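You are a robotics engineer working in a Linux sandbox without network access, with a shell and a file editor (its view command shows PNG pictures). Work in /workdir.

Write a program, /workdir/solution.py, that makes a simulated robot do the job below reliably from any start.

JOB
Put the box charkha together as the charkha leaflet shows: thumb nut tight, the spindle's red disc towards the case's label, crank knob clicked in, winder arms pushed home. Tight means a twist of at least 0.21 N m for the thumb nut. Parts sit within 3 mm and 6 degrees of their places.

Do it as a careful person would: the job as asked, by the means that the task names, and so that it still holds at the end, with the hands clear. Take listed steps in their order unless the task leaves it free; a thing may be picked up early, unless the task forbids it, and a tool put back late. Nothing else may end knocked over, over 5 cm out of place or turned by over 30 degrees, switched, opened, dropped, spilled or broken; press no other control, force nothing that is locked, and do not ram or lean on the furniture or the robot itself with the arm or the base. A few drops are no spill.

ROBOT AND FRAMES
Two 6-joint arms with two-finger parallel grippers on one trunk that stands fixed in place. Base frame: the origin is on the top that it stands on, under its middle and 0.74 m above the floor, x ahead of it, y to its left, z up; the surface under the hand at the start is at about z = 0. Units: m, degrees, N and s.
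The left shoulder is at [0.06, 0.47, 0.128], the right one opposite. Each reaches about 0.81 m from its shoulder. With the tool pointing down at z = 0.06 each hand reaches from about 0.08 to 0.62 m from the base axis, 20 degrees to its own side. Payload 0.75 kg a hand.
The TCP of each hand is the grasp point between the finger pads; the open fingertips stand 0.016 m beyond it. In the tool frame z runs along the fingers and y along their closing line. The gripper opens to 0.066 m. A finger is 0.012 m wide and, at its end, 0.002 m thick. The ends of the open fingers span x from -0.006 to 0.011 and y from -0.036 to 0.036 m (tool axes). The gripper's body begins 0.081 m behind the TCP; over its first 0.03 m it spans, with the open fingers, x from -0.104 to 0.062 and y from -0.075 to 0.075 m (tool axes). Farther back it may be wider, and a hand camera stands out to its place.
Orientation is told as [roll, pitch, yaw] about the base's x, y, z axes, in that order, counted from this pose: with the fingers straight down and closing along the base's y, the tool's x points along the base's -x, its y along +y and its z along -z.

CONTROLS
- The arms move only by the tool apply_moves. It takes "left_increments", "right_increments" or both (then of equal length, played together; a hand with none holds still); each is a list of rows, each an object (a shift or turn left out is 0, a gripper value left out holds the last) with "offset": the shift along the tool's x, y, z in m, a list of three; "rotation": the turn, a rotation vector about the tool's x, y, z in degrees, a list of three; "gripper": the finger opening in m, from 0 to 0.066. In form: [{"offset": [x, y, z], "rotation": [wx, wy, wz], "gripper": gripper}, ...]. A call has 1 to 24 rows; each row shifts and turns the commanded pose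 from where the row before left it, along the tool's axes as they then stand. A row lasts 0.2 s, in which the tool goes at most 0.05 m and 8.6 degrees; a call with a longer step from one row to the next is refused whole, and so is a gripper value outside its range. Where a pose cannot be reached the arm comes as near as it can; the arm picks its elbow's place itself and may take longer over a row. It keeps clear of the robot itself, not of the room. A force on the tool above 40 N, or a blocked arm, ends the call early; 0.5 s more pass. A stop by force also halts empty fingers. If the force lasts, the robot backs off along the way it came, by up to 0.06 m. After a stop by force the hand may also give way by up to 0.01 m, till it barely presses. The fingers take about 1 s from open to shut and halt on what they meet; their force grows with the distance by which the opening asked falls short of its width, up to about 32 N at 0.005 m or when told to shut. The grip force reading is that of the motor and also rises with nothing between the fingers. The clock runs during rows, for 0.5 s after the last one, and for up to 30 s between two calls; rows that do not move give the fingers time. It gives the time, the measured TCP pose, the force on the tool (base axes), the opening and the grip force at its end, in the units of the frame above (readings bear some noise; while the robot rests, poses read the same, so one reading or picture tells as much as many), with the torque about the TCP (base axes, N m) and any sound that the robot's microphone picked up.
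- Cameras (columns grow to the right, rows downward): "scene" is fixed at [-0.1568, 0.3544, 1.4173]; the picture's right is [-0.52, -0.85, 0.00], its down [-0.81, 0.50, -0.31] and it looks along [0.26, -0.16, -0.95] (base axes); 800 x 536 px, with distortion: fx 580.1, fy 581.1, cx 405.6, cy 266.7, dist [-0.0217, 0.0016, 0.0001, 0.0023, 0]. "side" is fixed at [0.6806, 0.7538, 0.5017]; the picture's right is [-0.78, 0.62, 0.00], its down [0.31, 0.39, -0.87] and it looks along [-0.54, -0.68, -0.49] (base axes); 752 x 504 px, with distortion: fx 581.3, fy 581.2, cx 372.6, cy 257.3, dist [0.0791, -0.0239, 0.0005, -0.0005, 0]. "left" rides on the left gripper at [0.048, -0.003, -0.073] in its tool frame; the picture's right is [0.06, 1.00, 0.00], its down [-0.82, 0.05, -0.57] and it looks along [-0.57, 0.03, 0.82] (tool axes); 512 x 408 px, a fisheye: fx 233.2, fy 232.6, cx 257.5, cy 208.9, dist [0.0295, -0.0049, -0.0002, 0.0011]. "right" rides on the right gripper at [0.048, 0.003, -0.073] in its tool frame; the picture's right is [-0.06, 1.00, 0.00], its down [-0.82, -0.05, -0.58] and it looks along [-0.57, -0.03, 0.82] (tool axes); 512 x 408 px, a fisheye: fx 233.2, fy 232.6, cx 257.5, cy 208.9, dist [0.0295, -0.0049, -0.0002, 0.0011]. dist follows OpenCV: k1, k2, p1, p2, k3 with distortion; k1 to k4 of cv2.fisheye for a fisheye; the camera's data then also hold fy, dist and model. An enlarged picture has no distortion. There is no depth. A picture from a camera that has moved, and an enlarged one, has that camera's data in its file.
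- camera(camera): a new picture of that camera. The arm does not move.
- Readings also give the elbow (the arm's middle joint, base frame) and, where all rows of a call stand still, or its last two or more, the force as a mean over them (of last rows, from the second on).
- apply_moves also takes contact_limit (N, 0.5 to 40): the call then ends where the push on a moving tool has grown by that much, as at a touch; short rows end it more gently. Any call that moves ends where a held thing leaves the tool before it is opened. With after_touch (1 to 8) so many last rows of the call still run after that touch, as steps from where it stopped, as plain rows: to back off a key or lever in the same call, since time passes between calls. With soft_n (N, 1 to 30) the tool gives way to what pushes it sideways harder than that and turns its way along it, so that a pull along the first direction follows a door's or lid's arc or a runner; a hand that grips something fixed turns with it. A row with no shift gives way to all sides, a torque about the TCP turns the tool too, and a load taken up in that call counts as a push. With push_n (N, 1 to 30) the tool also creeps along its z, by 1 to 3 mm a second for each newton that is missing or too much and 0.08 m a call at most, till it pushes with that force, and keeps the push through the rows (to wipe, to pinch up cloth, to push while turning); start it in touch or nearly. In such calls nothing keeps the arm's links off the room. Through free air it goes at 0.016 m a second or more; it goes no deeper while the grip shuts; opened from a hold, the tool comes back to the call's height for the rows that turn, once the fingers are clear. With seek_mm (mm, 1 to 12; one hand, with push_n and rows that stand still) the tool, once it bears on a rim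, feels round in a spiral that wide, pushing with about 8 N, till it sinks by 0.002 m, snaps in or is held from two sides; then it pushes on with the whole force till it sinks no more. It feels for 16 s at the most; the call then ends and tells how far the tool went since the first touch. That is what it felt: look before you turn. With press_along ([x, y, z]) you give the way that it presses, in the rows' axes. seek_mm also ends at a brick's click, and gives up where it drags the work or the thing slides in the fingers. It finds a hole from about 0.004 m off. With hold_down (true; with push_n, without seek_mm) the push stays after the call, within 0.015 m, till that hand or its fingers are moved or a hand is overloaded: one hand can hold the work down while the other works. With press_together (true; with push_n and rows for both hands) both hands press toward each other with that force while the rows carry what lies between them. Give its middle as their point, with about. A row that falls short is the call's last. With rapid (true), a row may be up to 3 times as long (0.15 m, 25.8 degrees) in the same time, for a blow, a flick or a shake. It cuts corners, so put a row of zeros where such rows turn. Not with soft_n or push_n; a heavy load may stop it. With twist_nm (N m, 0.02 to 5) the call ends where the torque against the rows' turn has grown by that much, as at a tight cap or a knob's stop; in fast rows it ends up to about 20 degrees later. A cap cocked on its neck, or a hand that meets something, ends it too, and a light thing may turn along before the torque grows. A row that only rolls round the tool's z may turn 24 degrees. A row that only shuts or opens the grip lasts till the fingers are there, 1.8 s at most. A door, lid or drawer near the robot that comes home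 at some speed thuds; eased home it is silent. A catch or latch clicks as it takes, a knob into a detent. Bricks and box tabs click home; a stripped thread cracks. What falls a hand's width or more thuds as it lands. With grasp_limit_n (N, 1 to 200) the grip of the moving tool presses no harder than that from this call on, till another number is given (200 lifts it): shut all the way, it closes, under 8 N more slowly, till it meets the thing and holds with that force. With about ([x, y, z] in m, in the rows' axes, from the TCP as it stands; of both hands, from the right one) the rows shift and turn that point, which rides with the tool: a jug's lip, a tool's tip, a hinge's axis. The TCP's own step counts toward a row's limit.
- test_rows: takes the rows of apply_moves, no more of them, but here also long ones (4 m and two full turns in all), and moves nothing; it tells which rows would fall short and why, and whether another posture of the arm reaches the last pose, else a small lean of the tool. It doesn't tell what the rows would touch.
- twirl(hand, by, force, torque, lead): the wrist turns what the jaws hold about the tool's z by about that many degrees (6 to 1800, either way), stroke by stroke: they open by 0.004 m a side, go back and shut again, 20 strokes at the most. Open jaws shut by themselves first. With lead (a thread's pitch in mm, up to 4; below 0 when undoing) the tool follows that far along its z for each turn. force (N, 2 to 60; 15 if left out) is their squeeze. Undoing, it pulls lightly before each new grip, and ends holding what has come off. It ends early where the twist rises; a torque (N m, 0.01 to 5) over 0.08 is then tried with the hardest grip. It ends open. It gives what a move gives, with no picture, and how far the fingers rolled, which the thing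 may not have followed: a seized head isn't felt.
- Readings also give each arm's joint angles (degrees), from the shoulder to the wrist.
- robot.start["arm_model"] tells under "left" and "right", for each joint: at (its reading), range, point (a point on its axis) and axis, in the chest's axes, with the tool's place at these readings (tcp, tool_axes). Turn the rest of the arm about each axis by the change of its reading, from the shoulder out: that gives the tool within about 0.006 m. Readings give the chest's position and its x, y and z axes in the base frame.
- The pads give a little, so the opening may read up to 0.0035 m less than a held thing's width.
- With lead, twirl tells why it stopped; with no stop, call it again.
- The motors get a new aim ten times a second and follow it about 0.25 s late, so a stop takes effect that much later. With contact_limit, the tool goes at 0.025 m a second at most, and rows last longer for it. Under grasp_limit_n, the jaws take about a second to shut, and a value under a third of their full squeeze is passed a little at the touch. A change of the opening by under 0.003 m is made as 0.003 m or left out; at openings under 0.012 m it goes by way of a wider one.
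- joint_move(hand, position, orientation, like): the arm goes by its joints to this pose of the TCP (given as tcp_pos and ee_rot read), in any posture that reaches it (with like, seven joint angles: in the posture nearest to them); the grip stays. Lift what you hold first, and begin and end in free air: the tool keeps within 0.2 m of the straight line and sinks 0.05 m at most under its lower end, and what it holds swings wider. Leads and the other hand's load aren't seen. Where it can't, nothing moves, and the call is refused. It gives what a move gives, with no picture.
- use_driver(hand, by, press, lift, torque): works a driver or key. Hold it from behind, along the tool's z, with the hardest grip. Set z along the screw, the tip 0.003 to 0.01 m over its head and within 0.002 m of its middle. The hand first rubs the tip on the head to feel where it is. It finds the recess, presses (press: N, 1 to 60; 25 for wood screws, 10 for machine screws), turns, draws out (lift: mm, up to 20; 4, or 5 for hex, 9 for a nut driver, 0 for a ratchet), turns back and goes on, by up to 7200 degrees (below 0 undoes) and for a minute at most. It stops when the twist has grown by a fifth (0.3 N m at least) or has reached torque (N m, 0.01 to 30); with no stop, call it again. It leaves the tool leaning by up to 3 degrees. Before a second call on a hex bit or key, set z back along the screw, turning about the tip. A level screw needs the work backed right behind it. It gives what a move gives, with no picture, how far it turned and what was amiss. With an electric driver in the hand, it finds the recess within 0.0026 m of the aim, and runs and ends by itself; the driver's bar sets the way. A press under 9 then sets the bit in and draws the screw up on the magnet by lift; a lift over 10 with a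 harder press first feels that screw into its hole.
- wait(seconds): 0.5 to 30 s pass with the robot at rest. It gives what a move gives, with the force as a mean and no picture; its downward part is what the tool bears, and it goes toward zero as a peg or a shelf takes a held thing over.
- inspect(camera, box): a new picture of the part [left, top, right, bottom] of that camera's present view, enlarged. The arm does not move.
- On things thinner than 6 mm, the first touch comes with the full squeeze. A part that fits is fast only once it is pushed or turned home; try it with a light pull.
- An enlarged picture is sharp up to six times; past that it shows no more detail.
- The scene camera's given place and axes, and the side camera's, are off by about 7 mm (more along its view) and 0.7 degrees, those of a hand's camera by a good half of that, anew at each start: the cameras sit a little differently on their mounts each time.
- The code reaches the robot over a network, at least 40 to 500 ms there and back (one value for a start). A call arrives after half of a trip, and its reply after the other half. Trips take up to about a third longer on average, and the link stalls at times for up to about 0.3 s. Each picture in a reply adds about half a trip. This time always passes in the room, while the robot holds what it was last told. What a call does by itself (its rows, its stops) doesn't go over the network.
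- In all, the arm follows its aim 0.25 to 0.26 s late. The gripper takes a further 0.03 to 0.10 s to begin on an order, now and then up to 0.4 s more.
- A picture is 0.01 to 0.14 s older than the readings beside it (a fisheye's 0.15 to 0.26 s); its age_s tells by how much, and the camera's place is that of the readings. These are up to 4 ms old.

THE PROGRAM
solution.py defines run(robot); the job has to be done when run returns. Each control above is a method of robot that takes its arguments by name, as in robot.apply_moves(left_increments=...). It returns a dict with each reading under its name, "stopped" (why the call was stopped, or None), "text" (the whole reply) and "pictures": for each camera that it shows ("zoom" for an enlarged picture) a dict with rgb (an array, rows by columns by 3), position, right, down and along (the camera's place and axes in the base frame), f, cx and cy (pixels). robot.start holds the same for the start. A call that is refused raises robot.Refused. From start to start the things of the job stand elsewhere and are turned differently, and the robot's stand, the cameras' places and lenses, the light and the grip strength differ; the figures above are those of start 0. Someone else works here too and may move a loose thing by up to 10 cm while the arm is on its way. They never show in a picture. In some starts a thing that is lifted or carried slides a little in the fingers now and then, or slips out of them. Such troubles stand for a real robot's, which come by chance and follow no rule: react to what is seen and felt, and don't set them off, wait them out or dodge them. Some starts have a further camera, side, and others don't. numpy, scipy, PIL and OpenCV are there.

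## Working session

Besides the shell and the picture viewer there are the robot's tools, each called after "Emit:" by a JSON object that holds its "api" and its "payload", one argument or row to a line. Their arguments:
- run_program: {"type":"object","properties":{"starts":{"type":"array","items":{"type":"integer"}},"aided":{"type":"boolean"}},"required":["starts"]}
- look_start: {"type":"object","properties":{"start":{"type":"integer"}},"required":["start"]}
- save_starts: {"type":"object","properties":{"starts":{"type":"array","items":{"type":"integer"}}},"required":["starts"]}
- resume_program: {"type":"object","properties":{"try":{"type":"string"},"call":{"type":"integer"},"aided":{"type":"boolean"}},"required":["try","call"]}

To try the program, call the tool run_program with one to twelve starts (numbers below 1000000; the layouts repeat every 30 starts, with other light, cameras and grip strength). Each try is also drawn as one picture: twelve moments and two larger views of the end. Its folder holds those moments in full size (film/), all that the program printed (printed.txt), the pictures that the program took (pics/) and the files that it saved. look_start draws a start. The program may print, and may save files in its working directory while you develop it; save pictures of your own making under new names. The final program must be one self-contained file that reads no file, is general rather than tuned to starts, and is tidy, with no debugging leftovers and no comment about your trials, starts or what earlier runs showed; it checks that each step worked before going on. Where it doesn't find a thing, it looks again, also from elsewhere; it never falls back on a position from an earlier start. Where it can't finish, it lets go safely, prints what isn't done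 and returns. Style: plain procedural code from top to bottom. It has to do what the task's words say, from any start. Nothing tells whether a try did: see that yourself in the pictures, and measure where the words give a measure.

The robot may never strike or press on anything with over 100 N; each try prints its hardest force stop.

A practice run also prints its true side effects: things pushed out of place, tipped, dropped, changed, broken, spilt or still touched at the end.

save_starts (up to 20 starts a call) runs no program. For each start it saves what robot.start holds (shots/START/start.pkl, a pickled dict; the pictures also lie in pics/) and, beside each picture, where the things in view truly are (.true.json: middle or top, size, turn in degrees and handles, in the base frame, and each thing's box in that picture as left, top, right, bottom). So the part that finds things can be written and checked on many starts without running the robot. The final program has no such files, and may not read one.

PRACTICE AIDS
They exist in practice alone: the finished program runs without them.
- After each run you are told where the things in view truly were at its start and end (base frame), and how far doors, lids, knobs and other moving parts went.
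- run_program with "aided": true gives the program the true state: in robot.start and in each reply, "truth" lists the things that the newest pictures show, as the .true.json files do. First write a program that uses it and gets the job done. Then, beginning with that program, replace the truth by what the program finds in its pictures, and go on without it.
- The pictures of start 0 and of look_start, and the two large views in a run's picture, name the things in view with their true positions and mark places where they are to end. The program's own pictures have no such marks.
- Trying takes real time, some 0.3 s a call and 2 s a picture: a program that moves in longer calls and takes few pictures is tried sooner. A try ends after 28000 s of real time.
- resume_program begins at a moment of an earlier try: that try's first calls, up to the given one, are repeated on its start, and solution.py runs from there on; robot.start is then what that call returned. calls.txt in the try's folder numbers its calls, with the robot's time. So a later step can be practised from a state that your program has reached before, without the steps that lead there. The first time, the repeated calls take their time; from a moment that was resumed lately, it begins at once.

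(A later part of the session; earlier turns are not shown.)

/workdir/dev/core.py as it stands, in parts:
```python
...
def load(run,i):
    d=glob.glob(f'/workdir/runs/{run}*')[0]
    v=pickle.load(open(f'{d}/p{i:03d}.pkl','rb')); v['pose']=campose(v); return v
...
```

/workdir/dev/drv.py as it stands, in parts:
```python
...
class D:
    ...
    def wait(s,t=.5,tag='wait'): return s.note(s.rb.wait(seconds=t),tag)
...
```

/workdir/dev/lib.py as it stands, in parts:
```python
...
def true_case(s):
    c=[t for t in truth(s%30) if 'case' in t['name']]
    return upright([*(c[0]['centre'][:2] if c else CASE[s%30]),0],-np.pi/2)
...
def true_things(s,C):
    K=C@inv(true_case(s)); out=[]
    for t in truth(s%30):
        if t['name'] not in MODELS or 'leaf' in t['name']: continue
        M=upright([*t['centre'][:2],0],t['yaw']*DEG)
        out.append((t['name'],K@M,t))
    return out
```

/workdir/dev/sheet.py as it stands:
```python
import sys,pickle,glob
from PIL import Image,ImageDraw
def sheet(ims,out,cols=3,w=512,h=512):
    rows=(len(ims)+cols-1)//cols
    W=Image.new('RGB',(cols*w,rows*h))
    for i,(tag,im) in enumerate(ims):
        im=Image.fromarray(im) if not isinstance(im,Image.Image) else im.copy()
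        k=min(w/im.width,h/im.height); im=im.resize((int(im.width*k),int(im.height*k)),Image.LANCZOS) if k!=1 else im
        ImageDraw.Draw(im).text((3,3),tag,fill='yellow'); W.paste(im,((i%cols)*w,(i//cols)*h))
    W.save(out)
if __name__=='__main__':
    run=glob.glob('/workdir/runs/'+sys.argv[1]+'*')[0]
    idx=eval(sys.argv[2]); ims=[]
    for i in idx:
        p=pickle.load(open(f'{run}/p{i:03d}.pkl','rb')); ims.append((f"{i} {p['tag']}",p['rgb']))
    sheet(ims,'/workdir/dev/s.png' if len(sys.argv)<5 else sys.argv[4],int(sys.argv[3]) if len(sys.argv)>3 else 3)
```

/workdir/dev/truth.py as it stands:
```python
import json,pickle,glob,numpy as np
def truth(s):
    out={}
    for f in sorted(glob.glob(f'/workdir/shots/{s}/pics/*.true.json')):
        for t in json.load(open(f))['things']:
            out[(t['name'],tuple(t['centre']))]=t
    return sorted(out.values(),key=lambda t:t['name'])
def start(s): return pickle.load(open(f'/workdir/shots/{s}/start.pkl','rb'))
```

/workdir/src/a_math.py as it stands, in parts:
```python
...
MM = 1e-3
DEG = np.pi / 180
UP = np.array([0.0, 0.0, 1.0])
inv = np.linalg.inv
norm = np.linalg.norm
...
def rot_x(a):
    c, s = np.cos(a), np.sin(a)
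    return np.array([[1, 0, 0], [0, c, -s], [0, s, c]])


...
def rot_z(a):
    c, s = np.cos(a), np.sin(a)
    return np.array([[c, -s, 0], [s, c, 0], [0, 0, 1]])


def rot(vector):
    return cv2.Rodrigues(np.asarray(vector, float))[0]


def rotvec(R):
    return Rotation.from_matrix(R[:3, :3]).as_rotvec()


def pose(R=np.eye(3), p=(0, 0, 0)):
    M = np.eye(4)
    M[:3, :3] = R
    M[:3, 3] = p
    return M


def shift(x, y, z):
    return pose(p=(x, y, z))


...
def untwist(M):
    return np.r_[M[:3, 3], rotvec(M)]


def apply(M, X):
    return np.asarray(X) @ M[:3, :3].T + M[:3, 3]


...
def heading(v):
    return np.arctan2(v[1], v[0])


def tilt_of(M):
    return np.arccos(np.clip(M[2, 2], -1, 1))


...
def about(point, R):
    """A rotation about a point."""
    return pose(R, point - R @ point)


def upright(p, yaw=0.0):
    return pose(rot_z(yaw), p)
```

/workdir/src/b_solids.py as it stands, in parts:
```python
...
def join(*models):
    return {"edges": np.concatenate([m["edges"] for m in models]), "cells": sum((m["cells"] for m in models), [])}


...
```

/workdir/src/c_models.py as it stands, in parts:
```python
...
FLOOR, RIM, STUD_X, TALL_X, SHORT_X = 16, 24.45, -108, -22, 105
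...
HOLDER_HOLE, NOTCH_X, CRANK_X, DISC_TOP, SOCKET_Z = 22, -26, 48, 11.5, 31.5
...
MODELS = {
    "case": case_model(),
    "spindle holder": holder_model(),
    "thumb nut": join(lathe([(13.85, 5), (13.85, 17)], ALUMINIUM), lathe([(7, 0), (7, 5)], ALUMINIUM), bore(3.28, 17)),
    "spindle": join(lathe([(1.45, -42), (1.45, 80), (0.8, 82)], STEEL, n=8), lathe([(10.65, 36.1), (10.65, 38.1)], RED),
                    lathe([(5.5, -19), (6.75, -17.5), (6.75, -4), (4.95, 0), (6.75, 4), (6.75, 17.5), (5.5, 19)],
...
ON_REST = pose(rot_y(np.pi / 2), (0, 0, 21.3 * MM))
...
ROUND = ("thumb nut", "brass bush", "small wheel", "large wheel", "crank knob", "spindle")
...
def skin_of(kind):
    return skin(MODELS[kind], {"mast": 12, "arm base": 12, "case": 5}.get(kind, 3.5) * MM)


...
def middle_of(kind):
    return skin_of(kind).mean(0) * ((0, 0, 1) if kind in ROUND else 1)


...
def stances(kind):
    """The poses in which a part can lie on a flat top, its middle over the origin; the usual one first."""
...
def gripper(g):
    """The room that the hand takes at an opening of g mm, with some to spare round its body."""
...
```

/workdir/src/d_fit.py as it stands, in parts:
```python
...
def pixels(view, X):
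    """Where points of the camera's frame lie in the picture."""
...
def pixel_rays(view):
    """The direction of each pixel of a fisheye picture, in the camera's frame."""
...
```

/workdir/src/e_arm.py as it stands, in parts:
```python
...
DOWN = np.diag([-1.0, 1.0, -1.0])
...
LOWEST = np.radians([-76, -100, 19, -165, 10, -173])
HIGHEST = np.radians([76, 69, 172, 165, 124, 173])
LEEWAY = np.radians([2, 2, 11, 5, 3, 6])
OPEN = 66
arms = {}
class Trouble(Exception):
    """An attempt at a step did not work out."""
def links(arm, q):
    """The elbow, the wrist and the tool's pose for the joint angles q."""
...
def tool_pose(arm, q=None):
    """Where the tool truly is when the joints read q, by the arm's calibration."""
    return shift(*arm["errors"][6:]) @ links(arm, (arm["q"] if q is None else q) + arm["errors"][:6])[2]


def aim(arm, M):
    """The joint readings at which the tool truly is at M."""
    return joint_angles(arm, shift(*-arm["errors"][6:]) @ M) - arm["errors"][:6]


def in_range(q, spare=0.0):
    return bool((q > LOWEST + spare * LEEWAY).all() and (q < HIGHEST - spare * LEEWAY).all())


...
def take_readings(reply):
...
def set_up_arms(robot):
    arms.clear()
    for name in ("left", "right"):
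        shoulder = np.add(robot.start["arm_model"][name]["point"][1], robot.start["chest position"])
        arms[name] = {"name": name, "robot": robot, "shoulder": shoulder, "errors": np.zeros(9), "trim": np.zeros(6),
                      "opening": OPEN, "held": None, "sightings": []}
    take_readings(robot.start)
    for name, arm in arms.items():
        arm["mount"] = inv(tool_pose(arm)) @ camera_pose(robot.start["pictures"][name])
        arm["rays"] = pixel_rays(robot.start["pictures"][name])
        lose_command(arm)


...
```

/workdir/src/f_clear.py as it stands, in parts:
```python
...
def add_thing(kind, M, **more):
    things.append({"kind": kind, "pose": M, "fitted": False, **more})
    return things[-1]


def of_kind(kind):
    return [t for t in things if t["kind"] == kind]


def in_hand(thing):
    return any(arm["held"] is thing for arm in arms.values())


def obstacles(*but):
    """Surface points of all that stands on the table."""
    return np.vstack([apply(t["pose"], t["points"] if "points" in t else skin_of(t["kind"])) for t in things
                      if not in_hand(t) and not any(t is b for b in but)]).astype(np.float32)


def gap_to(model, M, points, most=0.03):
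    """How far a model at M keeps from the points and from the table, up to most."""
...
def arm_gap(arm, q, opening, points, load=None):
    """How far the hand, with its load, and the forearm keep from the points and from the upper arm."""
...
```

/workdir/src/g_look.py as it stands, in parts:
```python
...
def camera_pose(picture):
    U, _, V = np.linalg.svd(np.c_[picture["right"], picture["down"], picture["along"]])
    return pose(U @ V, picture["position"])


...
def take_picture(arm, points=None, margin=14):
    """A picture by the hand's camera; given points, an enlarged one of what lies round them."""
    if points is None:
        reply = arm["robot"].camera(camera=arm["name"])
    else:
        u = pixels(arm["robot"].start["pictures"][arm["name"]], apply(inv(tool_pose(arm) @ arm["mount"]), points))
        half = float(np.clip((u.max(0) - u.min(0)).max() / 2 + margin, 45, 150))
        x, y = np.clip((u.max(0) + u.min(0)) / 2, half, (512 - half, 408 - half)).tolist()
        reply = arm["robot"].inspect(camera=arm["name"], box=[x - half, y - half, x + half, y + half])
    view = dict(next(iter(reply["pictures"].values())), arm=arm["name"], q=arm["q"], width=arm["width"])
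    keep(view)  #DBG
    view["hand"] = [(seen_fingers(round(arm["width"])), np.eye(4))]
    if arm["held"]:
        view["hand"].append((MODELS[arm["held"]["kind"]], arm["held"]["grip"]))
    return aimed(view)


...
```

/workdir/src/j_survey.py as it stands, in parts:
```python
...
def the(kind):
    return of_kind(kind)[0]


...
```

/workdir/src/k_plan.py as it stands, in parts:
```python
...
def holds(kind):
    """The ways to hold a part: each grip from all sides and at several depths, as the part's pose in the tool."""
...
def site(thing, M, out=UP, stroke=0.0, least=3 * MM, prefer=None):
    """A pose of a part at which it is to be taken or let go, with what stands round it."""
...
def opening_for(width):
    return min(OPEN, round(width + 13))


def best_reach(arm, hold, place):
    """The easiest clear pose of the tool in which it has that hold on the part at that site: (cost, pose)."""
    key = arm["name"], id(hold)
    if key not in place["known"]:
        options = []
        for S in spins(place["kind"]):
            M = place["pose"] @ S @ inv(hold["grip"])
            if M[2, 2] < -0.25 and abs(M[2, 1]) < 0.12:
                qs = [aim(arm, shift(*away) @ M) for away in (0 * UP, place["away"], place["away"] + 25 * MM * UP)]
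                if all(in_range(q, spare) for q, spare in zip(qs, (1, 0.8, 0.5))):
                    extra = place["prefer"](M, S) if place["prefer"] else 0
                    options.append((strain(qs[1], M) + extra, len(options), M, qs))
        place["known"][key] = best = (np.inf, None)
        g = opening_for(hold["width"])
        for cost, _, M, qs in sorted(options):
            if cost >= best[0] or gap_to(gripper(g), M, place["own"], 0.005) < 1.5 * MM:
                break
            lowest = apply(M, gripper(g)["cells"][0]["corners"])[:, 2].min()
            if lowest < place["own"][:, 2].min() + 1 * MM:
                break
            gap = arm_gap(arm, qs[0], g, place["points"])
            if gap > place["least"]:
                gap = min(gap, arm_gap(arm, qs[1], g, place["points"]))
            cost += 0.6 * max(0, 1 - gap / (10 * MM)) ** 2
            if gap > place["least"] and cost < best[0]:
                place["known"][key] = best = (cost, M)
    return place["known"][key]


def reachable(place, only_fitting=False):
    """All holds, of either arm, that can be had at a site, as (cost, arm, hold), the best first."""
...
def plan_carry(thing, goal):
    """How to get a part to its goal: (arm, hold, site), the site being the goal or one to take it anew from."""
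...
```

View /workdir/dev/s.png

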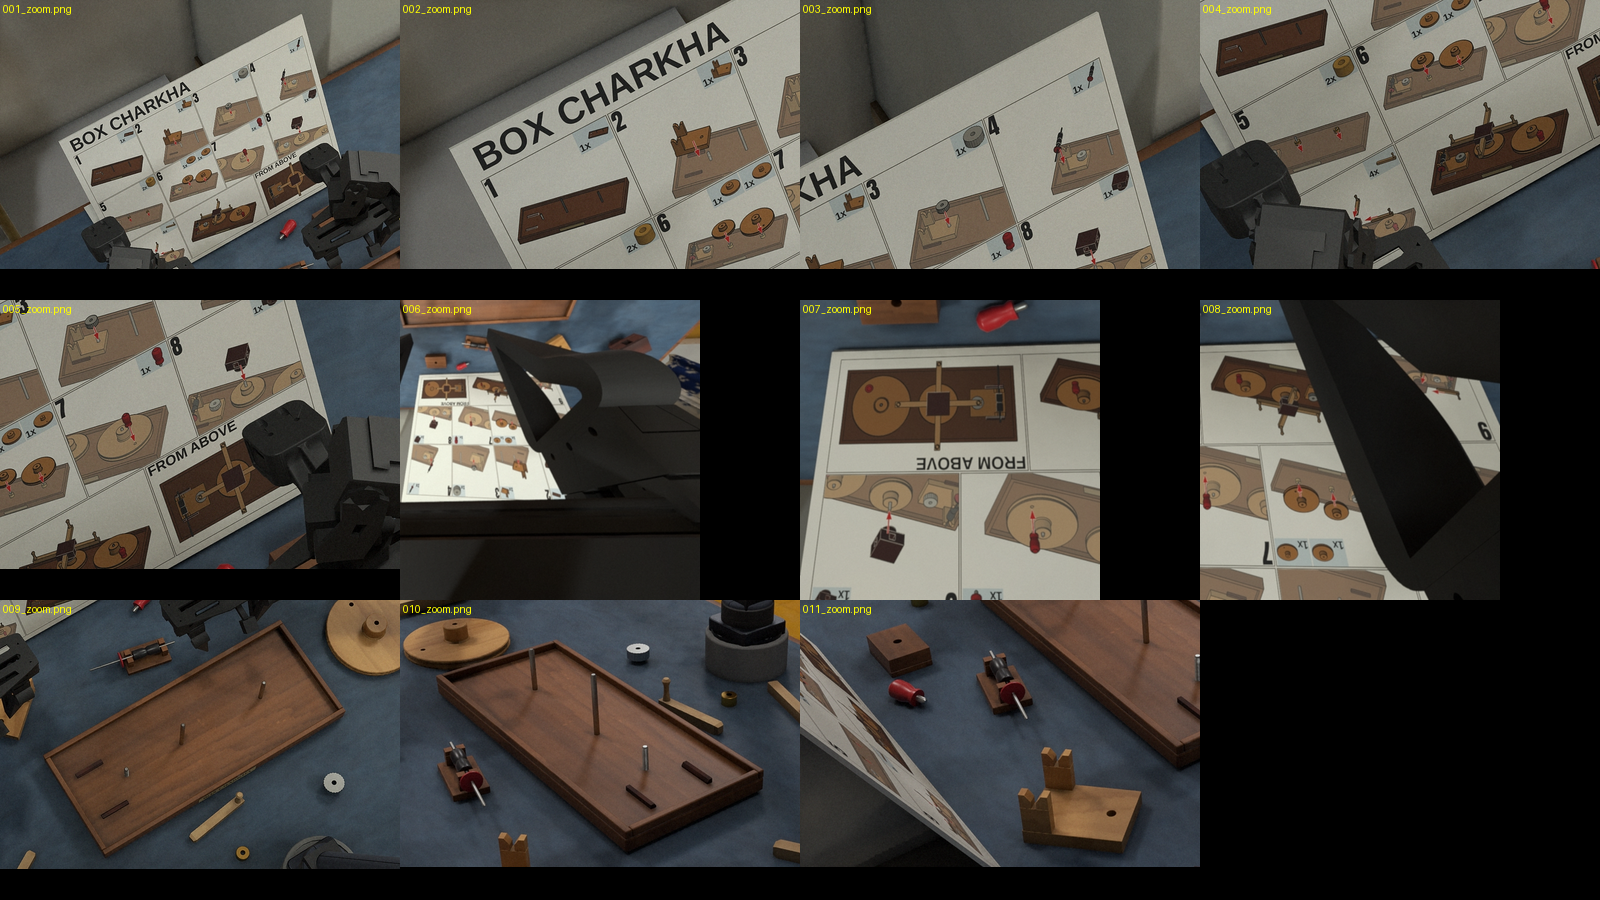

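```bash
cd /workdir && cat > dev/hooks.py <<'EOF'


# ---- development hooks
import pickle as _pk, time as _tm
_LOG = {"n": 0, "t0": _tm.time(), "views": [], "calls": 0}
def note(*a):
    with np.printoptions(precision=2, suppress=True, linewidth=200):
        t = " ".join(("%.2f" % x if isinstance(x, float) else str(x)) for x in a)
    open("log.txt", "a").write("[p%d %.0fs c%d] %s\n" % (_LOG["n"], _tm.time() - _LOG["t0"], _LOG["calls"], t))
def keep(view):
    view["n"] = _LOG["n"]; _LOG["n"] += 1
    arm = arms[view["arm"]]
    rec = {k: v for k, v in view.items() if k != "rgb"} | dict(errors=arm["errors"].copy(), mount=arm["mount"].copy(), shoulder=arm["shoulder"],
        things=[(t["kind"], t["pose"].copy(), t["fitted"]) for t in things if not in_hand(t) and t["kind"] in MODELS], call=_LOG["calls"],
        held=arm["held"] and (arm["held"]["kind"], arm["held"]["grip"].copy()))
    _pk.dump(rec, open("views.pks", "ab"))
def record(tag, kind, start, M, score, views, spread):
    _pk.dump(dict(tag=tag, kind=kind, start=start, M=M, score=score, views=[v["n"] for v in views], spread=spread), open("fits.pks", "ab"))
def mark(name):
    _pk.dump(({n: {k: v for k, v in a.items() if k not in ("robot", "rays")} for n, a in arms.items()}, things), open("ck_%d.pkl" % _LOG["calls"], "wb"))
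    note("MARK", name, "cpu %.0f" % _tm.process_time())
def restore(robot, path):
    A, T = _pk.load(open(path, "rb"))
    arms.clear(); arms.update(A); things[:] = T
    for a in arms.values():
        a["robot"] = robot; a["rays"] = pixel_rays(a["lens"])
    take_readings(robot.wait(seconds=0.5))
class Counting:
    def __init__(s, r): s._r = r; s.start = r.start; s.Refused = r.Refused
    def __getattr__(s, n):
        f = getattr(s._r, n)
        def g(**k):
            _LOG["calls"] += 1
            try: r = f(**k)
            except Exception as e:
                open("replies.txt", "a").write("## %d %s REFUSED %s\n" % (_LOG["calls"], n, e)); raise
            if n not in ("camera", "inspect"):
                open("replies.txt", "a").write("## %d %s %s\n%s\n" % (_LOG["calls"], n, {a: (len(b) if "incre" in a else b) for a, b in k.items()}, r["text"]))
            _LOG["last"] = r
            return r
        return g
EOF
python3 - <<'EOF'
import re
def sub(f,a,b,n=1):
    s=open(f).read(); assert a in s,(f,a); open(f,'w').write(s.replace(a,b) if n==0 else s.replace(a,b,n))
sub('/workdir/src/e_arm.py','''        arm["mount"] = inv(tool_pose(arm)) @ camera_pose(robot.start["pictures"][name])
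        arm["rays"] = pixel_rays(robot.start["pictures"][name])
''','''        arm["lens"] = dict(robot.start["pictures"][name])
        arm["mount"], arm["rays"] = inv(tool_pose(arm)) @ camera_pose(arm["lens"]), pixel_rays(arm["lens"])
''')
sub('/workdir/src/g_look.py','pixels(arm["robot"].start["pictures"][arm["name"]], apply','pixels(arm["lens"], apply')
sub('/workdir/src/k_plan.py','key = arm["name"], id(hold)','key = arm["name"], hold["grip"].tobytes()')
EOF
cat > dev/ed.py <<'EOF'
def sub(f,a,b,n=1):
    f='/workdir/'+f if '/' in f else [x for x in __import__('glob').glob('/workdir/src/'+f+'*')][0]
    s=open(f).read(); assert a in s,(f,a); open(f,'w').write(s.replace(a,b) if n==0 else s.replace(a,b,n))
EOF
cd dev; python3 -c "
from lib import *
import json
ims=[]
for s in range(30):
    st=start_of(s); p=st['pictures']['scene']; C=true_case(s)
    X=apply(C,np.array([[0,-.08,.012]]))[0]; R=np.c_[p['right'],p['down'],p['along']]; c=(X-p['position'])@R; u=int(p['cx']+p['f']*c[0]/c[2]); v=int(p['cy']+p['f']*c[1]/c[2])
    ims.append((str(s),(255*(p['rgb'][max(0,v-30):v+30,max(0,u-40):u+40]/255)**.7).astype(np.uint8)))
sheet(ims,'s.png',8,200,150)
"
```

```text
(no output)
```

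View /workdir/dev/s.png

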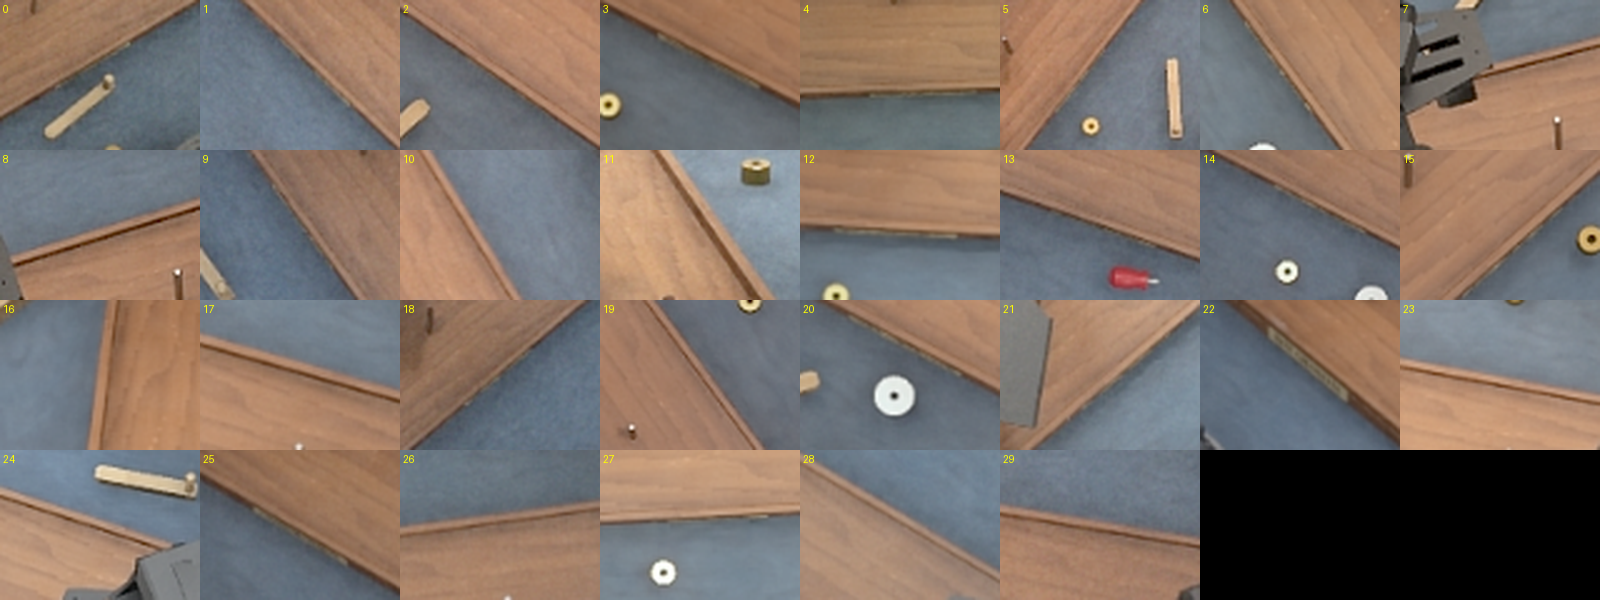

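```bash
cd /workdir/dev && cat > t_plan.py <<'EOF'
from lib import *
def layout(s):
    arms.clear(); things.clear(); st=start_of(s)
    for n in ('left','right'):
        arms[n]={'name':n,'shoulder':np.add(st["arm_model"][n]["point"][1], st["chest position"]),'errors':np.zeros(9),'held':None,'q':np.zeros(6)}
    add_thing("mast", np.eye(4)); C=true_case(s); add_thing("case",C)
    for arm in arms.values(): add_thing("arm base", shift(*arm["shoulder"][:2], 0))
    for n,M,t in true_things(s,C):
        if n=='crank knob': M=M@shift(0,0,0)@pose(rot_z(np.pi))@stances(n)[0]; M=about(apply(M,middle_of(n)),rot_z(t['yaw']*DEG-heading(M[:,2])))@M
        if n=='spindle': continue
        add_thing(n,M)
        if n=='spindle rest': add_thing('spindle',M@ON_REST)
    x0=C[0,3]+.245
    add_thing('strangers',np.eye(4),points=np.array([(x0+d,C[1,3]+y,min(.28,d*1.4)) for d in np.arange(0,.25,.008) for y in np.arange(-.19,.19,.008)]))
    return C
if __name__=='__main__':
  for s in eval(sys.argv[1]):
    C=layout(s); out=[]
    H=C@shift(*np.array([STUD_X-22,0,16])*MM); U=C@shift(TALL_X*MM,0,.068); W=C@shift(SHORT_X*MM,0,.028)@pose(rot_z(-np.pi/4))
    S=[('spindle holder',H,UP,26),('thumb nut',C@shift(STUD_X*MM,0,.0277),UP,15),('spindle',H@pose(rot_x(np.pi/2),np.array([-26,0,35.3])*MM),UP,18),
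       ('brass bush',C@shift(TALL_X*MM,0,.016),UP,70),('brass bush',C@shift(SHORT_X*MM,0,.016),UP,50),('small wheel',C@shift(TALL_X*MM,0,.028),UP,58),('large wheel',W,UP,38),
       ('crank knob',W@shift(.048,0,.0015),UP,10),('winder hub',U,UP,18)]+[('winder arm',U@pose(rot_z(k*np.pi/2))@shift(.051,0,.0255),(U@pose(rot_z(k*np.pi/2)))[:3,0],18) for k in range(4)]
    for kind,M,o,st in S:
        t=[t for t in of_kind(kind) if not t['fitted']]
        if not t: out.append(kind[-5:]+':none'); continue
        t=t[0]; t0=time.time(); L=[]
        import lib; lib.note=lambda *a:L.append(a)
        try:
            r=plan_carry(t,site(t,M,o,st*MM)); a=L[-1]
            if a[2]>1.5 or time.time()-t0>8: out.append('%s %.1f %s%s %d/%d %.0fs'%(kind.split()[-1],a[2],a[3][0],'' if isinstance(a[4],str) else '+',a[-2],a[-1],time.time()-t0))
        except Trouble as e: out.append('FAIL %s %s %.0fs'%(kind,np.round(t['pose'][:2,3]*100),time.time()-t0))
        t['pose']=M; t['fitted']=True
    print(s,' | '.join(out),flush=True)
EOF
(timeout 570 python3 t_plan.py "range(0,4)" > o1.txt 2>&1 &) ; timeout 570 python3 t_plan.py "[28,21,14,15]"; cat o1.txt
```

```text
28 FAIL spindle holder [46. 27.] 2s | FAIL thumb nut [ 45. -24.] 6s | FAIL spindle [42.  5.] 1s | FAIL brass bush [50. 18.] 4s | FAIL brass bush [ 35. -23.] 4s | FAIL small wheel [ 50. -33.] 5s | FAIL large wheel [ 24. -27.] 8s | FAIL crank knob [ 49. -12.] 3s | FAIL winder hub [35. 35.] 3s | FAIL winder arm [20. 33.] 3s | FAIL winder arm [44. 40.] 3s | FAIL winder arm [50. 10.] 3s | FAIL winder arm [18. 19.] 4s
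21 FAIL spindle holder [44. 29.] 2s | FAIL thumb nut [ 43. -11.] 7s | FAIL spindle [46. 14.] 1s | FAIL brass bush [49.  2.] 3s | FAIL brass bush [49.  6.] 4s | FAIL small wheel [ 50. -27.] 4s | FAIL large wheel [ 25. -22.] 8s | FAIL crank knob [45. -7.] 3s | FAIL winder hub [40. 46.] 3s | FAIL winder arm [35. 36.] 5s | FAIL winder arm [16. 29.] 3s | FAIL winder arm [57. 41.] 2s | FAIL winder arm [21. 41.] 3s
14 FAIL spindle holder [47. 23.] 2s | FAIL thumb nut [17.  0.] 5s | FAIL spindle [42.  1.] 1s | FAIL brass bush [16.  8.] 3s | FAIL brass bush [ 24. -19.] 4s | FAIL small wheel [ 45. -20.] 5s | FAIL large wheel [ 11. -24.] 6s | FAIL crank knob [17. -8.] 3s | FAIL winder hub [50. 37.] 3s | FAIL winder arm [23. 35.] 4s | FAIL winder arm [34. 48.] 3s | FAIL winder arm [30. 35.] 4s | FAIL winder arm [38. 36.] 4s
15 FAIL spindle holder [43. 18.] 2s | FAIL thumb nut [ 39. -17.] 6s | FAIL spindle [44.  4.] 1s | FAIL brass bush [14. -2.] 3s | FAIL brass bush [38.  4.] 5s | FAIL small wheel [ 26. -31.] 5s | FAIL large wheel [  8. -27.] 5s | FAIL crank knob [38. -5.] 3s | FAIL winder hub [40. 29.] 4s | FAIL winder arm [ 8. -8.] 2s | FAIL winder arm [ 1. 12.] 1s | FAIL winder arm [49. 34.] 2s | FAIL winder arm [27. 32.] 3s
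0 FAIL spindle holder [42. 23.] 2s | FAIL thumb nut [10. -9.] 2s | FAIL spindle [39.  2.] 2s | FAIL brass bush [8. 6.] 3s | FAIL brass bush [ 38. -19.] 4s | FAIL small wheel [ 45. -32.] 5s | FAIL large wheel [ 25. -27.] 8s | FAIL crank knob [44. -3.] 3s | FAIL winder hub [41. 39.] 3s | FAIL winder arm [14.  7.] 4s | FAIL winder arm [20. 33.] 3s | FAIL winder arm [ 4. 33.] 1s | FAIL winder arm [ 3. 11.] 1s
1 FAIL spindle holder [44. 35.] 2s | FAIL thumb nut [17.  9.] 6s | indle:none | FAIL brass bush [51. 17.] 3s | FAIL brass bush [13. 15.] 3s | FAIL small wheel [ 38. -12.] 5s | FAIL large wheel [ 15. -12.] 6s | FAIL crank knob [42.  7.] 3s | FAIL winder hub [49. 48.] 2s | FAIL winder arm [27. 47.] 4s | FAIL winder arm [48. 58.] 2s | FAIL winder arm [20. 54.] 2s | FAIL winder arm [40. 60.] 2s
2 FAIL spindle holder [50. 32.] 2s | FAIL thumb nut [ 25. -23.] 6s | FAIL spindle [39.  0.] 1s | FAIL brass bush [38. 16.] 5s | FAIL brass bush [ 34. -20.] 4s | FAIL small wheel [ 45. -25.] 5s | FAIL large wheel [  8. -21.] 5s | FAIL crank knob [44. 11.] 3s | FAIL winder hub [40. 43.] 3s | FAIL winder arm [8. 7.] 2s | FAIL winder arm [34. 26.] 5s | FAIL winder arm [18. 29.] 4s | FAIL winder arm [31. 39.] 3s
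3 FAIL spindle holder [42. 27.] 2s | FAIL thumb nut [ 36. -17.] 7s | FAIL spindle [39.  3.] 1s | FAIL brass bush [10.  8.] 3s | FAIL brass bush [ 36. -26.] 4s | FAIL small wheel [ 51. -28.] 4s | FAIL large wheel [ 17. -30.] 7s | FAIL crank knob [44.  2.] 3s | FAIL winder hub [30. 34.] 3s | FAIL winder arm [ 6. 20.] 2s | FAIL winder arm [18. 37.] 2s | FAIL winder arm [41. 18.] 5s | FAIL winder arm [ 9. 31.] 2s
```

```bash
cd /workdir/dev && cat > t.py <<'EOF'
from t_plan import *
C=layout(28); t=the('thumb nut'); p=site(t,t['pose']); h=holds('thumb nut')[0]
M=p['pose']@inv(h['grip']); print(M*[1,1,1,1000]); g=opening_for(h['width'])
print(gap_to(gripper(g),M,p['own'],.005), apply(M, gripper(g)["cells"][0]["corners"])[:, 2].min(), p['own'][:,2].min())
q=aim(arms['right'],M); print(np.degrees(q), arm_gap(arms['right'],q,g,p['points']))
elbow=links(arms['right'],q)[0]
print(gap_to(gripper(g), M, np.linspace(arms['right']["shoulder"], elbow, 12), 0.07))
EOF
python3 t.py
```

```text
[[  -0.17   -0.98    0.    453.  ]
 [  -0.98    0.17    0.   -237.  ]
 [   0.      0.     -1.     20.  ]
 [   0.      0.      0.   1000.  ]]
0.005 0.0040999999999999995 0.0
[ 30.68  28.17  90.64   0.    61.19 -49.32] -0.03289999999999996
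0.0070999999999999995
```

```bash
cd /workdir/dev && python3 - <<'EOF'
from ed import sub
sub('f_','''    """How far a model at M keeps from the points and from the table, up to most."""
    points = points[(np.abs(points - M[:3, 3]) < 0.27).all(1)]
    local, gap = (points - M[:3, 3]) @ M[:3, :3], most
    for c in model["cells"]:
        gap = min(gap, (c["corners"] @ M[2, :3]).min() + M[2, 3] + 3 * MM)
''','''    """How far a model at M keeps from the points, up to most."""
    points = points[(np.abs(points - M[:3, 3]) < 0.27).all(1)]
    local, gap = (points - M[:3, 3]) @ M[:3, :3], most
    for c in model["cells"]:
''')
sub('f_','''def arm_gap(arm, q, opening, points, load=None):
    """How far the hand, with its load, and the forearm keep from the points and from the upper arm."""''','''def lowest(model, M):
    return min((c["corners"] @ M[2, :3]).min() for c in model["cells"]) + M[2, 3]


def arm_gap(arm, q, opening, points, load=None):
    """How far the hand, with its load, and the forearm keep from the points, the table and the upper arm."""''')
sub('f_','''    gap = min(gap_to(hand, M, points), gap_to(hand, M, np.linspace(arm["shoulder"], elbow, 12), 0.07) - 0.04)
''','''    gap = min(gap_to(hand, M, points), lowest(hand, M) + 6 * MM,
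              gap_to(hand, M, np.linspace(arm["shoulder"], elbow, 12), 0.07) - 0.04)
''')
sub('f_','''        gap = min(gap, gap_to(MODELS[load["kind"]], M @ load["grip"], points))
''','''        model, M = MODELS[load["kind"]], M @ load["grip"]
        gap = min(gap, gap_to(model, M, points), lowest(model, M))
''')
sub('k_','''            lowest = apply(M, gripper(g)["cells"][0]["corners"])[:, 2].min()
            if lowest < place["own"][:, 2].min() + 1 * MM:
''','''            if lowest(gripper(g), M) < place["own"][:, 2].min() + 0.9 * MM:
''')
sub('i_','lowest = cv2.erode','base = cv2.erode'); sub('i_','> lowest * (drop','> base * (drop')
EOF
(timeout 570 python3 t_plan.py "range(0,4)" > o1.txt 2>&1 &) ; timeout 570 python3 t_plan.py "[28,21,14,15]"; cat o1.txt
```

```text
28 nut 1.7 r+ 0/0 3s | knob 2.4 r 41/45 2s
21 nut 1.7 r+ 0/0 3s | knob 4.1 r+ 3/3 3s | arm 1.9 l+ 7/7 2s
14 nut 1.7 l+ 15/15 2s | knob 3.8 r+ 3/3 4s
15 nut 1.7 r+ 0/0 4s | bush 2.7 r+ 15/15 5s | knob 4.4 r+ 15/3 4s | arm 2.9 r+ 30/30 3s | FAIL winder arm [ 1. 12.] 1s
0 nut 2.6 r+ 22/22 4s | bush 3.6 l+ 30/30 2s | knob 4.4 r+ 18/18 3s | FAIL winder arm [14.  7.] 4s | arm 3.4 l+ 37/37 2s | arm 3.7 l+ 37/37 1s
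1 indle:none | knob 4.0 l+ 3/3 3s | arm 1.7 l 29/29 1s
2 nut 1.7 r+ 0/0 4s | knob 4.3 l+ 3/3 3s | arm 4.0 l+ 37/37 2s
3 nut 1.7 r+ 0/0 4s | bush 2.8 l+ 22/22 3s | knob 4.4 l+ 18/18 3s | arm 2.3 l+ 15/15 3s | arm 1.9 l+ 7/7 2s | arm 2.6 l+ 15/15 1s
```

```bash
cd /workdir/dev && cat > t.py <<'EOF'
from t_plan import *
for s,xy in ((0,(.14,.07)),(15,(.01,.12))):
    C=layout(s); t=min(of_kind('winder arm'),key=lambda t:norm(t['pose'][:2,3]-xy)); print(t['pose'][:2,3],heading(t['pose'][:,0])/DEG)
    p=site(t,t['pose'],least=-4*MM); R=reachable(p); print(len(R))
    for c,a,h in R[:4]: M=best_reach(a,h,p)[1]; print('%.2f'%c,a['name'],h['width'],h['fits'],tilt_of(M@pose(DOWN))/DEG,np.degrees(aim(a,M)))
    best=[]
    for h in holds('winder arm'):
        M=p['pose']@inv(h['grip'])
        if M[2,2]<-.25:
            q=aim(arms['left'],M); m=np.minimum(q-LOWEST,HIGHEST-q)/LEEWAY
            best.append((m.min(),h['width'],round(tilt_of(M@pose(DOWN))/DEG),np.degrees(q),arm_gap(arms['left'],q,21,p['points'])*1e3,gap_to(gripper(21),M,p['own'],.005)*1e3))
    for b in sorted(best,key=lambda b:-b[0])[:24:3]: print(b)
EOF
python3 t.py
```

```text
[0.14 0.07] -82.0
72
0.65 left 8 False 22.499999999999986 [-69.41  28.74  90.52 -23.8   67.74 113.07]
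0.67 left 8 False 15.000000000000018 [-72.6   27.14  91.45 -16.39  64.84 106.85]
0.80 left 8 False 15.000000000000018 [-72.52  26.94  91.27 -16.33  65.23 106.81]
0.80 left 8 False 22.499999999999986 [-69.29  28.57  90.33 -23.72  68.12 113.01]
(np.float64(6.259405885380682), 8, 38, array([-63.43,  33.81,  87.85, -36.6 ,  75.44, -56.47]), np.float64(-31.44778056287481), np.float64(3.1224462960588033))
(np.float64(6.222546325485266), 8, 38, array([-63.11,  33.6 ,  87.45, -36.4 ,  76.1 , -56.63]), np.float64(-26.94778056287486), 5.0)
(np.float64(6.121838181293132), 8, 45, array([-61.13,  36.8 ,  86.34, -42.15,  79.89, -52.63]), np.float64(-36.97719011466917), np.float64(3.186535871647191))
(np.float64(6.102906801836937), 8, 45, array([-61.09,  36.19,  86.13, -42.04,  80.52, 126.84]), np.float64(-30.317677715158574), np.float64(4.212038132405831))
(np.float64(6.014484434424932), 8, 38, array([-62.9 ,  23.01, 105.84, -47.61,  54.03, 109.11]), np.float64(-20.191811060429263), np.float64(3.886837873084194))
(np.float64(5.99408544506382), 8, 53, array([-59.44,  39.6 ,  84.93, -47.39,  84.59, 130.17]), np.float64(-36.39281284345769), np.float64(3.267464240024307))
(np.float64(5.99149933419767), 8, 38, array([-62.84,  23.71, 106.09, -48.12,  53.42, -69.97]), np.float64(-24.691811060429156), np.float64(2.685327996706694))
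(np.float64(5.950457500282647), 8, 53, array([-59.05,  39.52,  84.46, -47.15,  85.2 , 129.98]), np.float64(-36.189976574895645), np.float64(3.2476751327082076))
[0.01 0.12] -148.0
0
(np.float64(3.2860591613741343), 12.2, 75, array([-66.27,  31.76, 135.85, -94.8 ,  73.58, -12.79]), np.float64(-73.44289275576388), np.float64(4.047987411209044))
(np.float64(3.2326766089927625), 12.2, 75, array([-58.06,  31.62, 136.44, -86.88,  75.32, -12.35]), np.float64(-73.44289275576385), np.float64(4.01265420609689))
(np.float64(3.2107816016328647), 12.2, 67, array([-68.03,  26.12, 136.68, -92.55,  65.6 , -18.64]), np.float64(-58.32909932259646), np.float64(4.002123792560446))
(np.float64(3.1946490910232748), 12.2, 45, array([-69.06,  10.74, 136.86, -69.14,  47.96, 134.91]), np.float64(2.3094695034311803), np.float64(4.063848155279383))
(np.float64(3.1811250237587285), 12.2, 45, array([-68.77,  11.54, 137.01, -69.75,  47.77, -43.82]), np.float64(-24.396684562486225), np.float64(4.026089856696188))
(np.float64(3.146576590584234), 12.2, 45, array([-69.71,  11.44, 136.8 , -70.13,  47.41, 135.56]), np.float64(2.3094695034311523), np.float64(4.0838664426873175))
(np.float64(3.1264479732578043), 12.2, 67, array([-58.98,  25.46, 137.61, -84.04,  68.24, -18.27]), np.float64(-56.607023876953605), np.float64(4.09878931839272))
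(np.float64(3.108972454244796), 12.2, 53, array([-65.23,  14.55, 137.8 , -76.15,  54.15, 145.4 ]), np.float64(-7.087429436554722), np.float64(4.000152544000704))
```

```bash
cd /workdir && cat > src/k_plan.py <<'EOF'


# ---------------------------------------------------------------- choosing grasps

ACROSS, ALONG, ENDS = (0, 1, 0), (1, 0, 0), (0, 0, 1)
# Where a part may be pinched: the point, the closing line, the width, and whether it can be fitted held so.
GRIPS = {
    "spindle holder": [((20, 0, 7), ACROSS, 58, True), ((-8, 0, 7), ACROSS, 58, False),
                       ((NOTCH_X, 25, 27), ALONG, 22, False), ((NOTCH_X, -25, 27), ALONG, 22, False)],
    "thumb nut": [((0, 0, 12), ACROSS, 27.7, True)],
    "spindle": [((0, 0, 8), ACROSS, 13.5, True)],
    "brass bush": [((0, 0, 7), ACROSS, 18, True)],
    "small wheel": [((0, 0, 34), ACROSS, 30.4, True)],
    "large wheel": [((0, 0, 22), ACROSS, 30.6, True)],
    "crank knob": [((0, 0, 30), ACROSS, 17.8, True), ((0, 0, 20.5), ENDS, 41, False)],
    "winder hub": [((0, 0, 28), ACROSS, 50, True)],
    "winder arm": [((14, 0, 7), ACROSS, 12.2, True), ((-25, 0, 7), ACROSS, 12.2, False),
                   *[((37, 0, 23), (np.cos(a), np.sin(a), 0), 8, False) for a in np.arange(6) * np.pi / 6]],
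}
REGRASP_COST = 1.2


def opening_for(width):
    return min(OPEN, round(width + 13))


@lru_cache(None)
def holds(kind):
    """The ways to hold a part: each grip from all sides and at several depths, as the part's pose in the tool."""
    found, pad_x = [], 0 if kind == "thumb nut" else 2
    for point, line, width, fits in GRIPS[kind]:
        for angle in np.arange(48 if line != ENDS else 1) * 7.5 * DEG:
            z = rot(np.multiply(line, angle)) @ (-UP if line != ENDS else ALONG)
            for y in (np.array(line, float), -np.array(line, float))[:1 if kind in ROUND and line != ENDS else 2]:
                R = np.c_[np.cross(y, z), y, z]
                for depth in (8, 5.5, 3.5, 1.5):
                    tool = pose(R, (point - R @ (pad_x, 0, 16 - depth)) * MM)
                    if gap_to(gripper(opening_for(width)), tool, skin_of(kind), 5 * MM) > 1.4 * MM:
                        found.append({"grip": inv(tool), "width": width, "cost": 0.06 * (8 - depth) + 0.3 * (not fits),
                                      "fits": fits and (kind != "thumb nut" or angle == 0)})
    return found


def spins(kind):
    count = 24 if kind in ROUND else 4 if kind == "winder hub" else 1
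    return [upright((0, 0, 0), k * 2 * np.pi / count) for k in range(count)]


def squared(kind, M):
    """The pose of a round part that lies on its side, rolled so that its y is level."""
    if kind not in ROUND or abs(M[2, 2]) > 0.9:
        return M
    return M @ upright((0, 0, 0), np.arctan2(M[2, 1], M[2, 0]))


def strain(q, M):
    """How awkward a pose of the tool is: leaning, stretched or near a joint's end."""
    near_end = np.clip(3 - np.minimum(q - LOWEST, HIGHEST - q) / LEEWAY, 0, 3)
    return (np.arccos(min(1, -M[2, 2])) / (42 * DEG)) ** 2 + 0.12 * (near_end ** 2).sum() + 0.02 * abs(q[5])


def robot_allows(arm, M, width):
    """Near the robot's own base and mast, ask it whether it would let the tool get there."""
    if norm(M[:2, 3] - arm["shoulder"][:2]) > 0.2 and norm(M[:2, 3]) > 0.14:
        return True
    way = [*np.linspace(arm["command"], aim(arm, shift(0.1, 0, 0.12) @ M), 7), aim(arm, shift(0, 0, 0.06) @ M), aim(arm, M)]
    poses = [links(arm, q)[2] for q in way]
    rows = [{"offset": s[:3].tolist(), "rotation": np.degrees(s[3:]).tolist(), "gripper": opening_for(width) * MM}
            for s in (untwist(inv(A) @ B) for A, B in zip(poses, poses[1:]))]
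    return "%d (" % len(rows) not in arm["robot"].test_rows(**{arm["name"] + "_increments": rows})["text"]


def spot(M, out=UP, stroke=0.0, **more):
    """A pose at which a part is taken or let go, and the way along which it is freed from there."""
    return {"pose": M, "out": out, "stroke": stroke, **more}


def site(thing, spots, least=3 * MM):
    """Spots for a part, in all the turns that look the same, with what stands round them."""
    kind, points = thing["kind"], obstacles(thing)
    near = np.any([(np.abs(points - s["pose"][:3, 3]) < 0.33).all(1) for s in spots], 0)
    options = [dict(s, pose=squared(kind, s["pose"]) @ S, spin=rotvec(S)[2], foot=lowest(MODELS[kind], s["pose"]))
               for s in spots for S in spins(kind)]
    return {"options": options, "points": points[near], "least": least, "known": {}}


def best_reach(arm, hold, place):
    """The easiest clear way to have that hold on the part at that site: (cost, the tool's pose, the spot)."""
    key = arm["name"], hold["grip"].tobytes()
    if key not in place["known"]:
        options, g, least = [], opening_for(hold["width"]), place["least"]
        tool, spare = inv(hold["grip"]), 1 if least > 2 * MM else 0.6
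        for s in place["options"]:
            M = s["pose"] @ tool
            if M[2, 2] < -0.25 and abs(M[2, 1]) < 0.15 and in_range(aim(arm, M), spare):
                free = shift(*s["out"] * (s["stroke"] + 15 * MM)) @ M
                q = aim(arm, free)
                if in_range(q, 0.8 * spare) and in_range(aim(arm, shift(0, 0, 25 * MM) @ free), 0.5 * spare):
                    options.append((strain(q, M) + s.get("keep turn", 0) * abs(s["spin"]), len(options), M, q, s))
        best = (np.inf, None, None)
        for cost, _, M, q, s in sorted(options):
            if cost < best[0] and lowest(gripper(g), M) > s["foot"] + min(0.9 * MM, least):
                gap = arm_gap(arm, aim(arm, M), g, place["points"])
                gap = min(gap, arm_gap(arm, q, g, place["points"])) if gap > least else gap
                cost += 0.6 * max(0, 1 - gap / (7 * MM)) ** 2
                if gap > least and cost < best[0]:
                    best = (cost, M, s)
        place["known"][key] = best
    return place["known"][key]


def reachable(options, place):
    """Those of the (cost, arm, hold) that can be had at a site, with its cost added, the best first."""
    found = [(cost + best_reach(arm, hold, place)[0], arm, hold) for cost, arm, hold in options]
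    return sorted((f for f in found if f[0] < np.inf), key=lambda f: f[0])


def cheapest(options, place, limit=np.inf):
    """The first of these alone, if it costs less than the limit."""
    best = (limit, None, None)
    for cost, arm, hold in options:
        if cost < best[0]:
            best = min(best, (cost + best_reach(arm, hold, place)[0], arm, hold), key=lambda b: b[0])
    return best


def free_places(thing):
    """Places on the cloth or in the case where a part can be set down, each with the room round it."""
    case, kind = the("case")["pose"], thing["kind"]
    radius = norm((skin_of(kind) - middle_of(kind))[:, :2 + (kind in ("spindle", "crank knob"))], axis=1).max()
    points = obstacles(thing)
    inside = (np.abs(apply(inv(case), points)[:, :2]) < (0.182, 0.072)).all(1) & (points[:, 2] < (FLOOR + 1) * MM)
    places = [np.array([x, y, 0]) for x in np.arange(0.14, 0.5, 0.02) for y in np.arange(-0.3, 0.42, 0.02)]
    places = [p for p in places if (np.abs(apply(inv(case), p)[:2]) > (0.19, 0.08)).any()]
    places += [apply(case, np.array([x, y, FLOOR]) * MM) for x in range(-70, 180, 15) for y in range(-45, 46, 15)]
    room = cKDTree(points[~inside][:, :2]).query(np.array(places)[:, :2])[0] - radius
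    return [(p, r) for p, r in zip(places, room) if r > 12 * MM]


def stopovers(thing, first, second):
    """A few places, well apart, where one arm can set a part down for the other or for itself."""
    def awkward(place):
        p, room = place
        return (max(abs(norm(p - arm["shoulder"]) - 0.4) for arm in (first, second)) + 2 * max(0, 0.04 - room)
                + max(0, 0.22 - p[0]) + 0.1 * norm(p - thing["pose"][:3, 3]) + 2 * p[2])

    chosen = []
    for p, _ in sorted(free_places(thing), key=awkward):
        if len(chosen) < 6 and all(norm(p - c) > 0.05 for c in chosen):
            chosen.append(p)
    return chosen


def plan_carry(thing, seats):
    """How to take a part for one of its seats: (arm, hold, tool pose, a spot to take it anew from or None)."""
    kind, goal = thing["kind"], site(thing, seats)
    every = [(hold["cost"], arm, hold) for hold in holds(kind) for arm in arms.values()]
    finishing = reachable([e for e in every if e[2]["fits"]], goal)
    for least in (3 * MM, 0, -4 * MM):
        here = site(thing, [thing.get("stuck") or spot(thing["pose"])], least)
        usable = [(cost + 2 * sum(id(hold) == f for f in thing.get("failed", ())), arm, hold)
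                  for cost, arm, hold in reachable(every, here)]
        usable = [u for u in sorted(usable, key=lambda u: u[0])[:150] if robot_allows(u[1], best_reach(*u[1:], here)[1], u[2]["width"])]
        if usable:
            break
    if not usable or not finishing:
        raise Trouble("no hand can %s the %s" % ("place" if usable else "take", kind))
    best = (*cheapest([u for u in usable if u[2]["fits"]], goal), None)
    floor, stance = usable[0][0] + finishing[0][0] + REGRASP_COST, stances(kind)[0]
    pairs = [(a, b) for a in arms.values() for b in arms.values()
             if any(u[1] is a for u in usable) and any(f[1] is b for f in finishing)]
    for rank, p in sorted((rank, tuple(p)) for pair in pairs * (best[0] > floor) for rank, p in enumerate(stopovers(thing, *pair))):
        for yaw in np.arange(1 if kind in ROUND and stance[2, 2] > 0.9 else 12) * 30 * DEG:
            if best[0] > floor + 0.3 * rank:
                between = site(thing, [spot(upright(p, yaw) @ stance)])
                second = cheapest(finishing, between, best[0] - usable[0][0] - REGRASP_COST)
                first = cheapest(usable * bool(second[1]), between, best[0] - second[0] - REGRASP_COST)
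                if first[1]:
                    best = (first[0] + second[0] + REGRASP_COST, *first[1:], best_reach(*first[1:], between)[2])
    cost, arm, hold, stopover = best
    if arm is None:
        raise Trouble("no grasp gets the %s to its place" % kind)
    note("plan", kind, cost, arm["name"], "goal" if stopover is None else stopover["pose"][:3, 3], "width", hold["width"], "depth", hold["cost"], "least", least / MM, "tilt", tilt_of(best_reach(arm, hold, here)[1] @ pose(DOWN)) / DEG)  #DBG
    return arm, hold, best_reach(arm, hold, here)[1], stopover
EOF
cd dev && python3 - <<'EOF'
s=open('t_plan.py').read()
i=s.index("if __name__")
s=s[:i]+'''import lib
lib.robot_allows=lambda *a:True
if __name__=='__main__':
  for s in eval(sys.argv[1]):
    C=layout(s); out=[]
    H=C@shift(*np.array([STUD_X-22,0,16])*MM); U=C@shift(TALL_X*MM,0,.068); W=C@shift(SHORT_X*MM,0,.028)@pose(rot_z(-np.pi/4))
    S=[('spindle holder',[spot(H,UP,.026)]),('thumb nut',[spot(C@shift(STUD_X*MM,0,.0277),UP,.015)]),('spindle',[spot(H@pose(rot_x(np.pi/2),np.array([-26,0,35.3])*MM),UP,.018)]),
       ('brass bush',[spot(C@shift(TALL_X*MM,0,.016),UP,.07),spot(C@shift(SHORT_X*MM,0,.016),UP,.05)]),('small wheel',[spot(C@shift(TALL_X*MM,0,.028),UP,.058)]),('large wheel',[spot(W,UP,.038)]),
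       ('crank knob',[spot(W@shift(.048,0,.0015),UP,.01)]),('winder hub',[spot(U,UP,.018)]),('winder arm',[spot(U@pose(rot_z(k*np.pi/2))@shift(.051,0,.0255),(U@pose(rot_z(k*np.pi/2)))[:3,0],.018) for k in range(4)])]
    for kind,seats in S:
      for t in of_kind(kind):
        t0=time.time(); L=[]; lib.note=lambda *a:L.append(a); txt=[]
        try:
            for k in range(4):
                arm,hold,M,stop=plan_carry(t,seats); a=L[-1]; txt.append('%s%.1f/%d%s'%(a[3][0],a[2],a[-1],'' if a[-3]==3 else '!%d'%a[-3]))
                if stop is None: break
                t['pose']=stop['pose']
            c,M,sp=best_reach(arm,hold,site(t,seats)); t['pose']=sp['pose']; seats=[x for x in seats if norm(x['pose'][:3,3]-sp['pose'][:3,3])>.005]
            if len(txt)>1 or a[2]>1.5 or time.time()-t0>8: out.append('%s %s %.0fs'%(kind.split()[-1],'>'.join(txt),time.time()-t0))
        except Trouble as e: out.append('FAIL %s %s %.0fs'%(e,np.round(t['pose'][:2,3]*100),time.time()-t0)); t['pose']=seats[0]['pose']; seats=seats[1:]
    print(s,' | '.join(out),flush=True)
'''
open('t_plan.py','w').write(s)
EOF
(timeout 1500 python3 t_plan.py "range(0,15)" > o1.txt 2>&1 &) ; (timeout 1500 python3 t_plan.py "range(15,30)" > o2.txt 2>&1 &); sleep 240; cat o1.txt o2.txt
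```

```text
Traceback (most recent call last):
  File "/workdir/dev/t_plan.py", line 30, in <module>
    arm,hold,M,stop=plan_carry(t,seats); a=L[-1]; txt.append('%s%.1f/%d%s'%(a[3][0],a[2],a[-1],'' if a[-3]==3 else '!%d'%a[-3]))
                    ~~~~~~~~~~^^^^^^^^^
  File "src", line 1423, in plan_carry
TypeError: can't multiply sequence by non-int of type 'numpy.bool'
Traceback (most recent call last):
  File "/workdir/dev/t_plan.py", line 30, in <module>
    arm,hold,M,stop=plan_carry(t,seats); a=L[-1]; txt.append('%s%.1f/%d%s'%(a[3][0],a[2],a[-1],'' if a[-3]==3 else '!%d'%a[-3]))
                    ~~~~~~~~~~^^^^^^^^^
  File "src", line 1423, in plan_carry
TypeError: can't multiply sequence by non-int of type 'numpy.bool'
```

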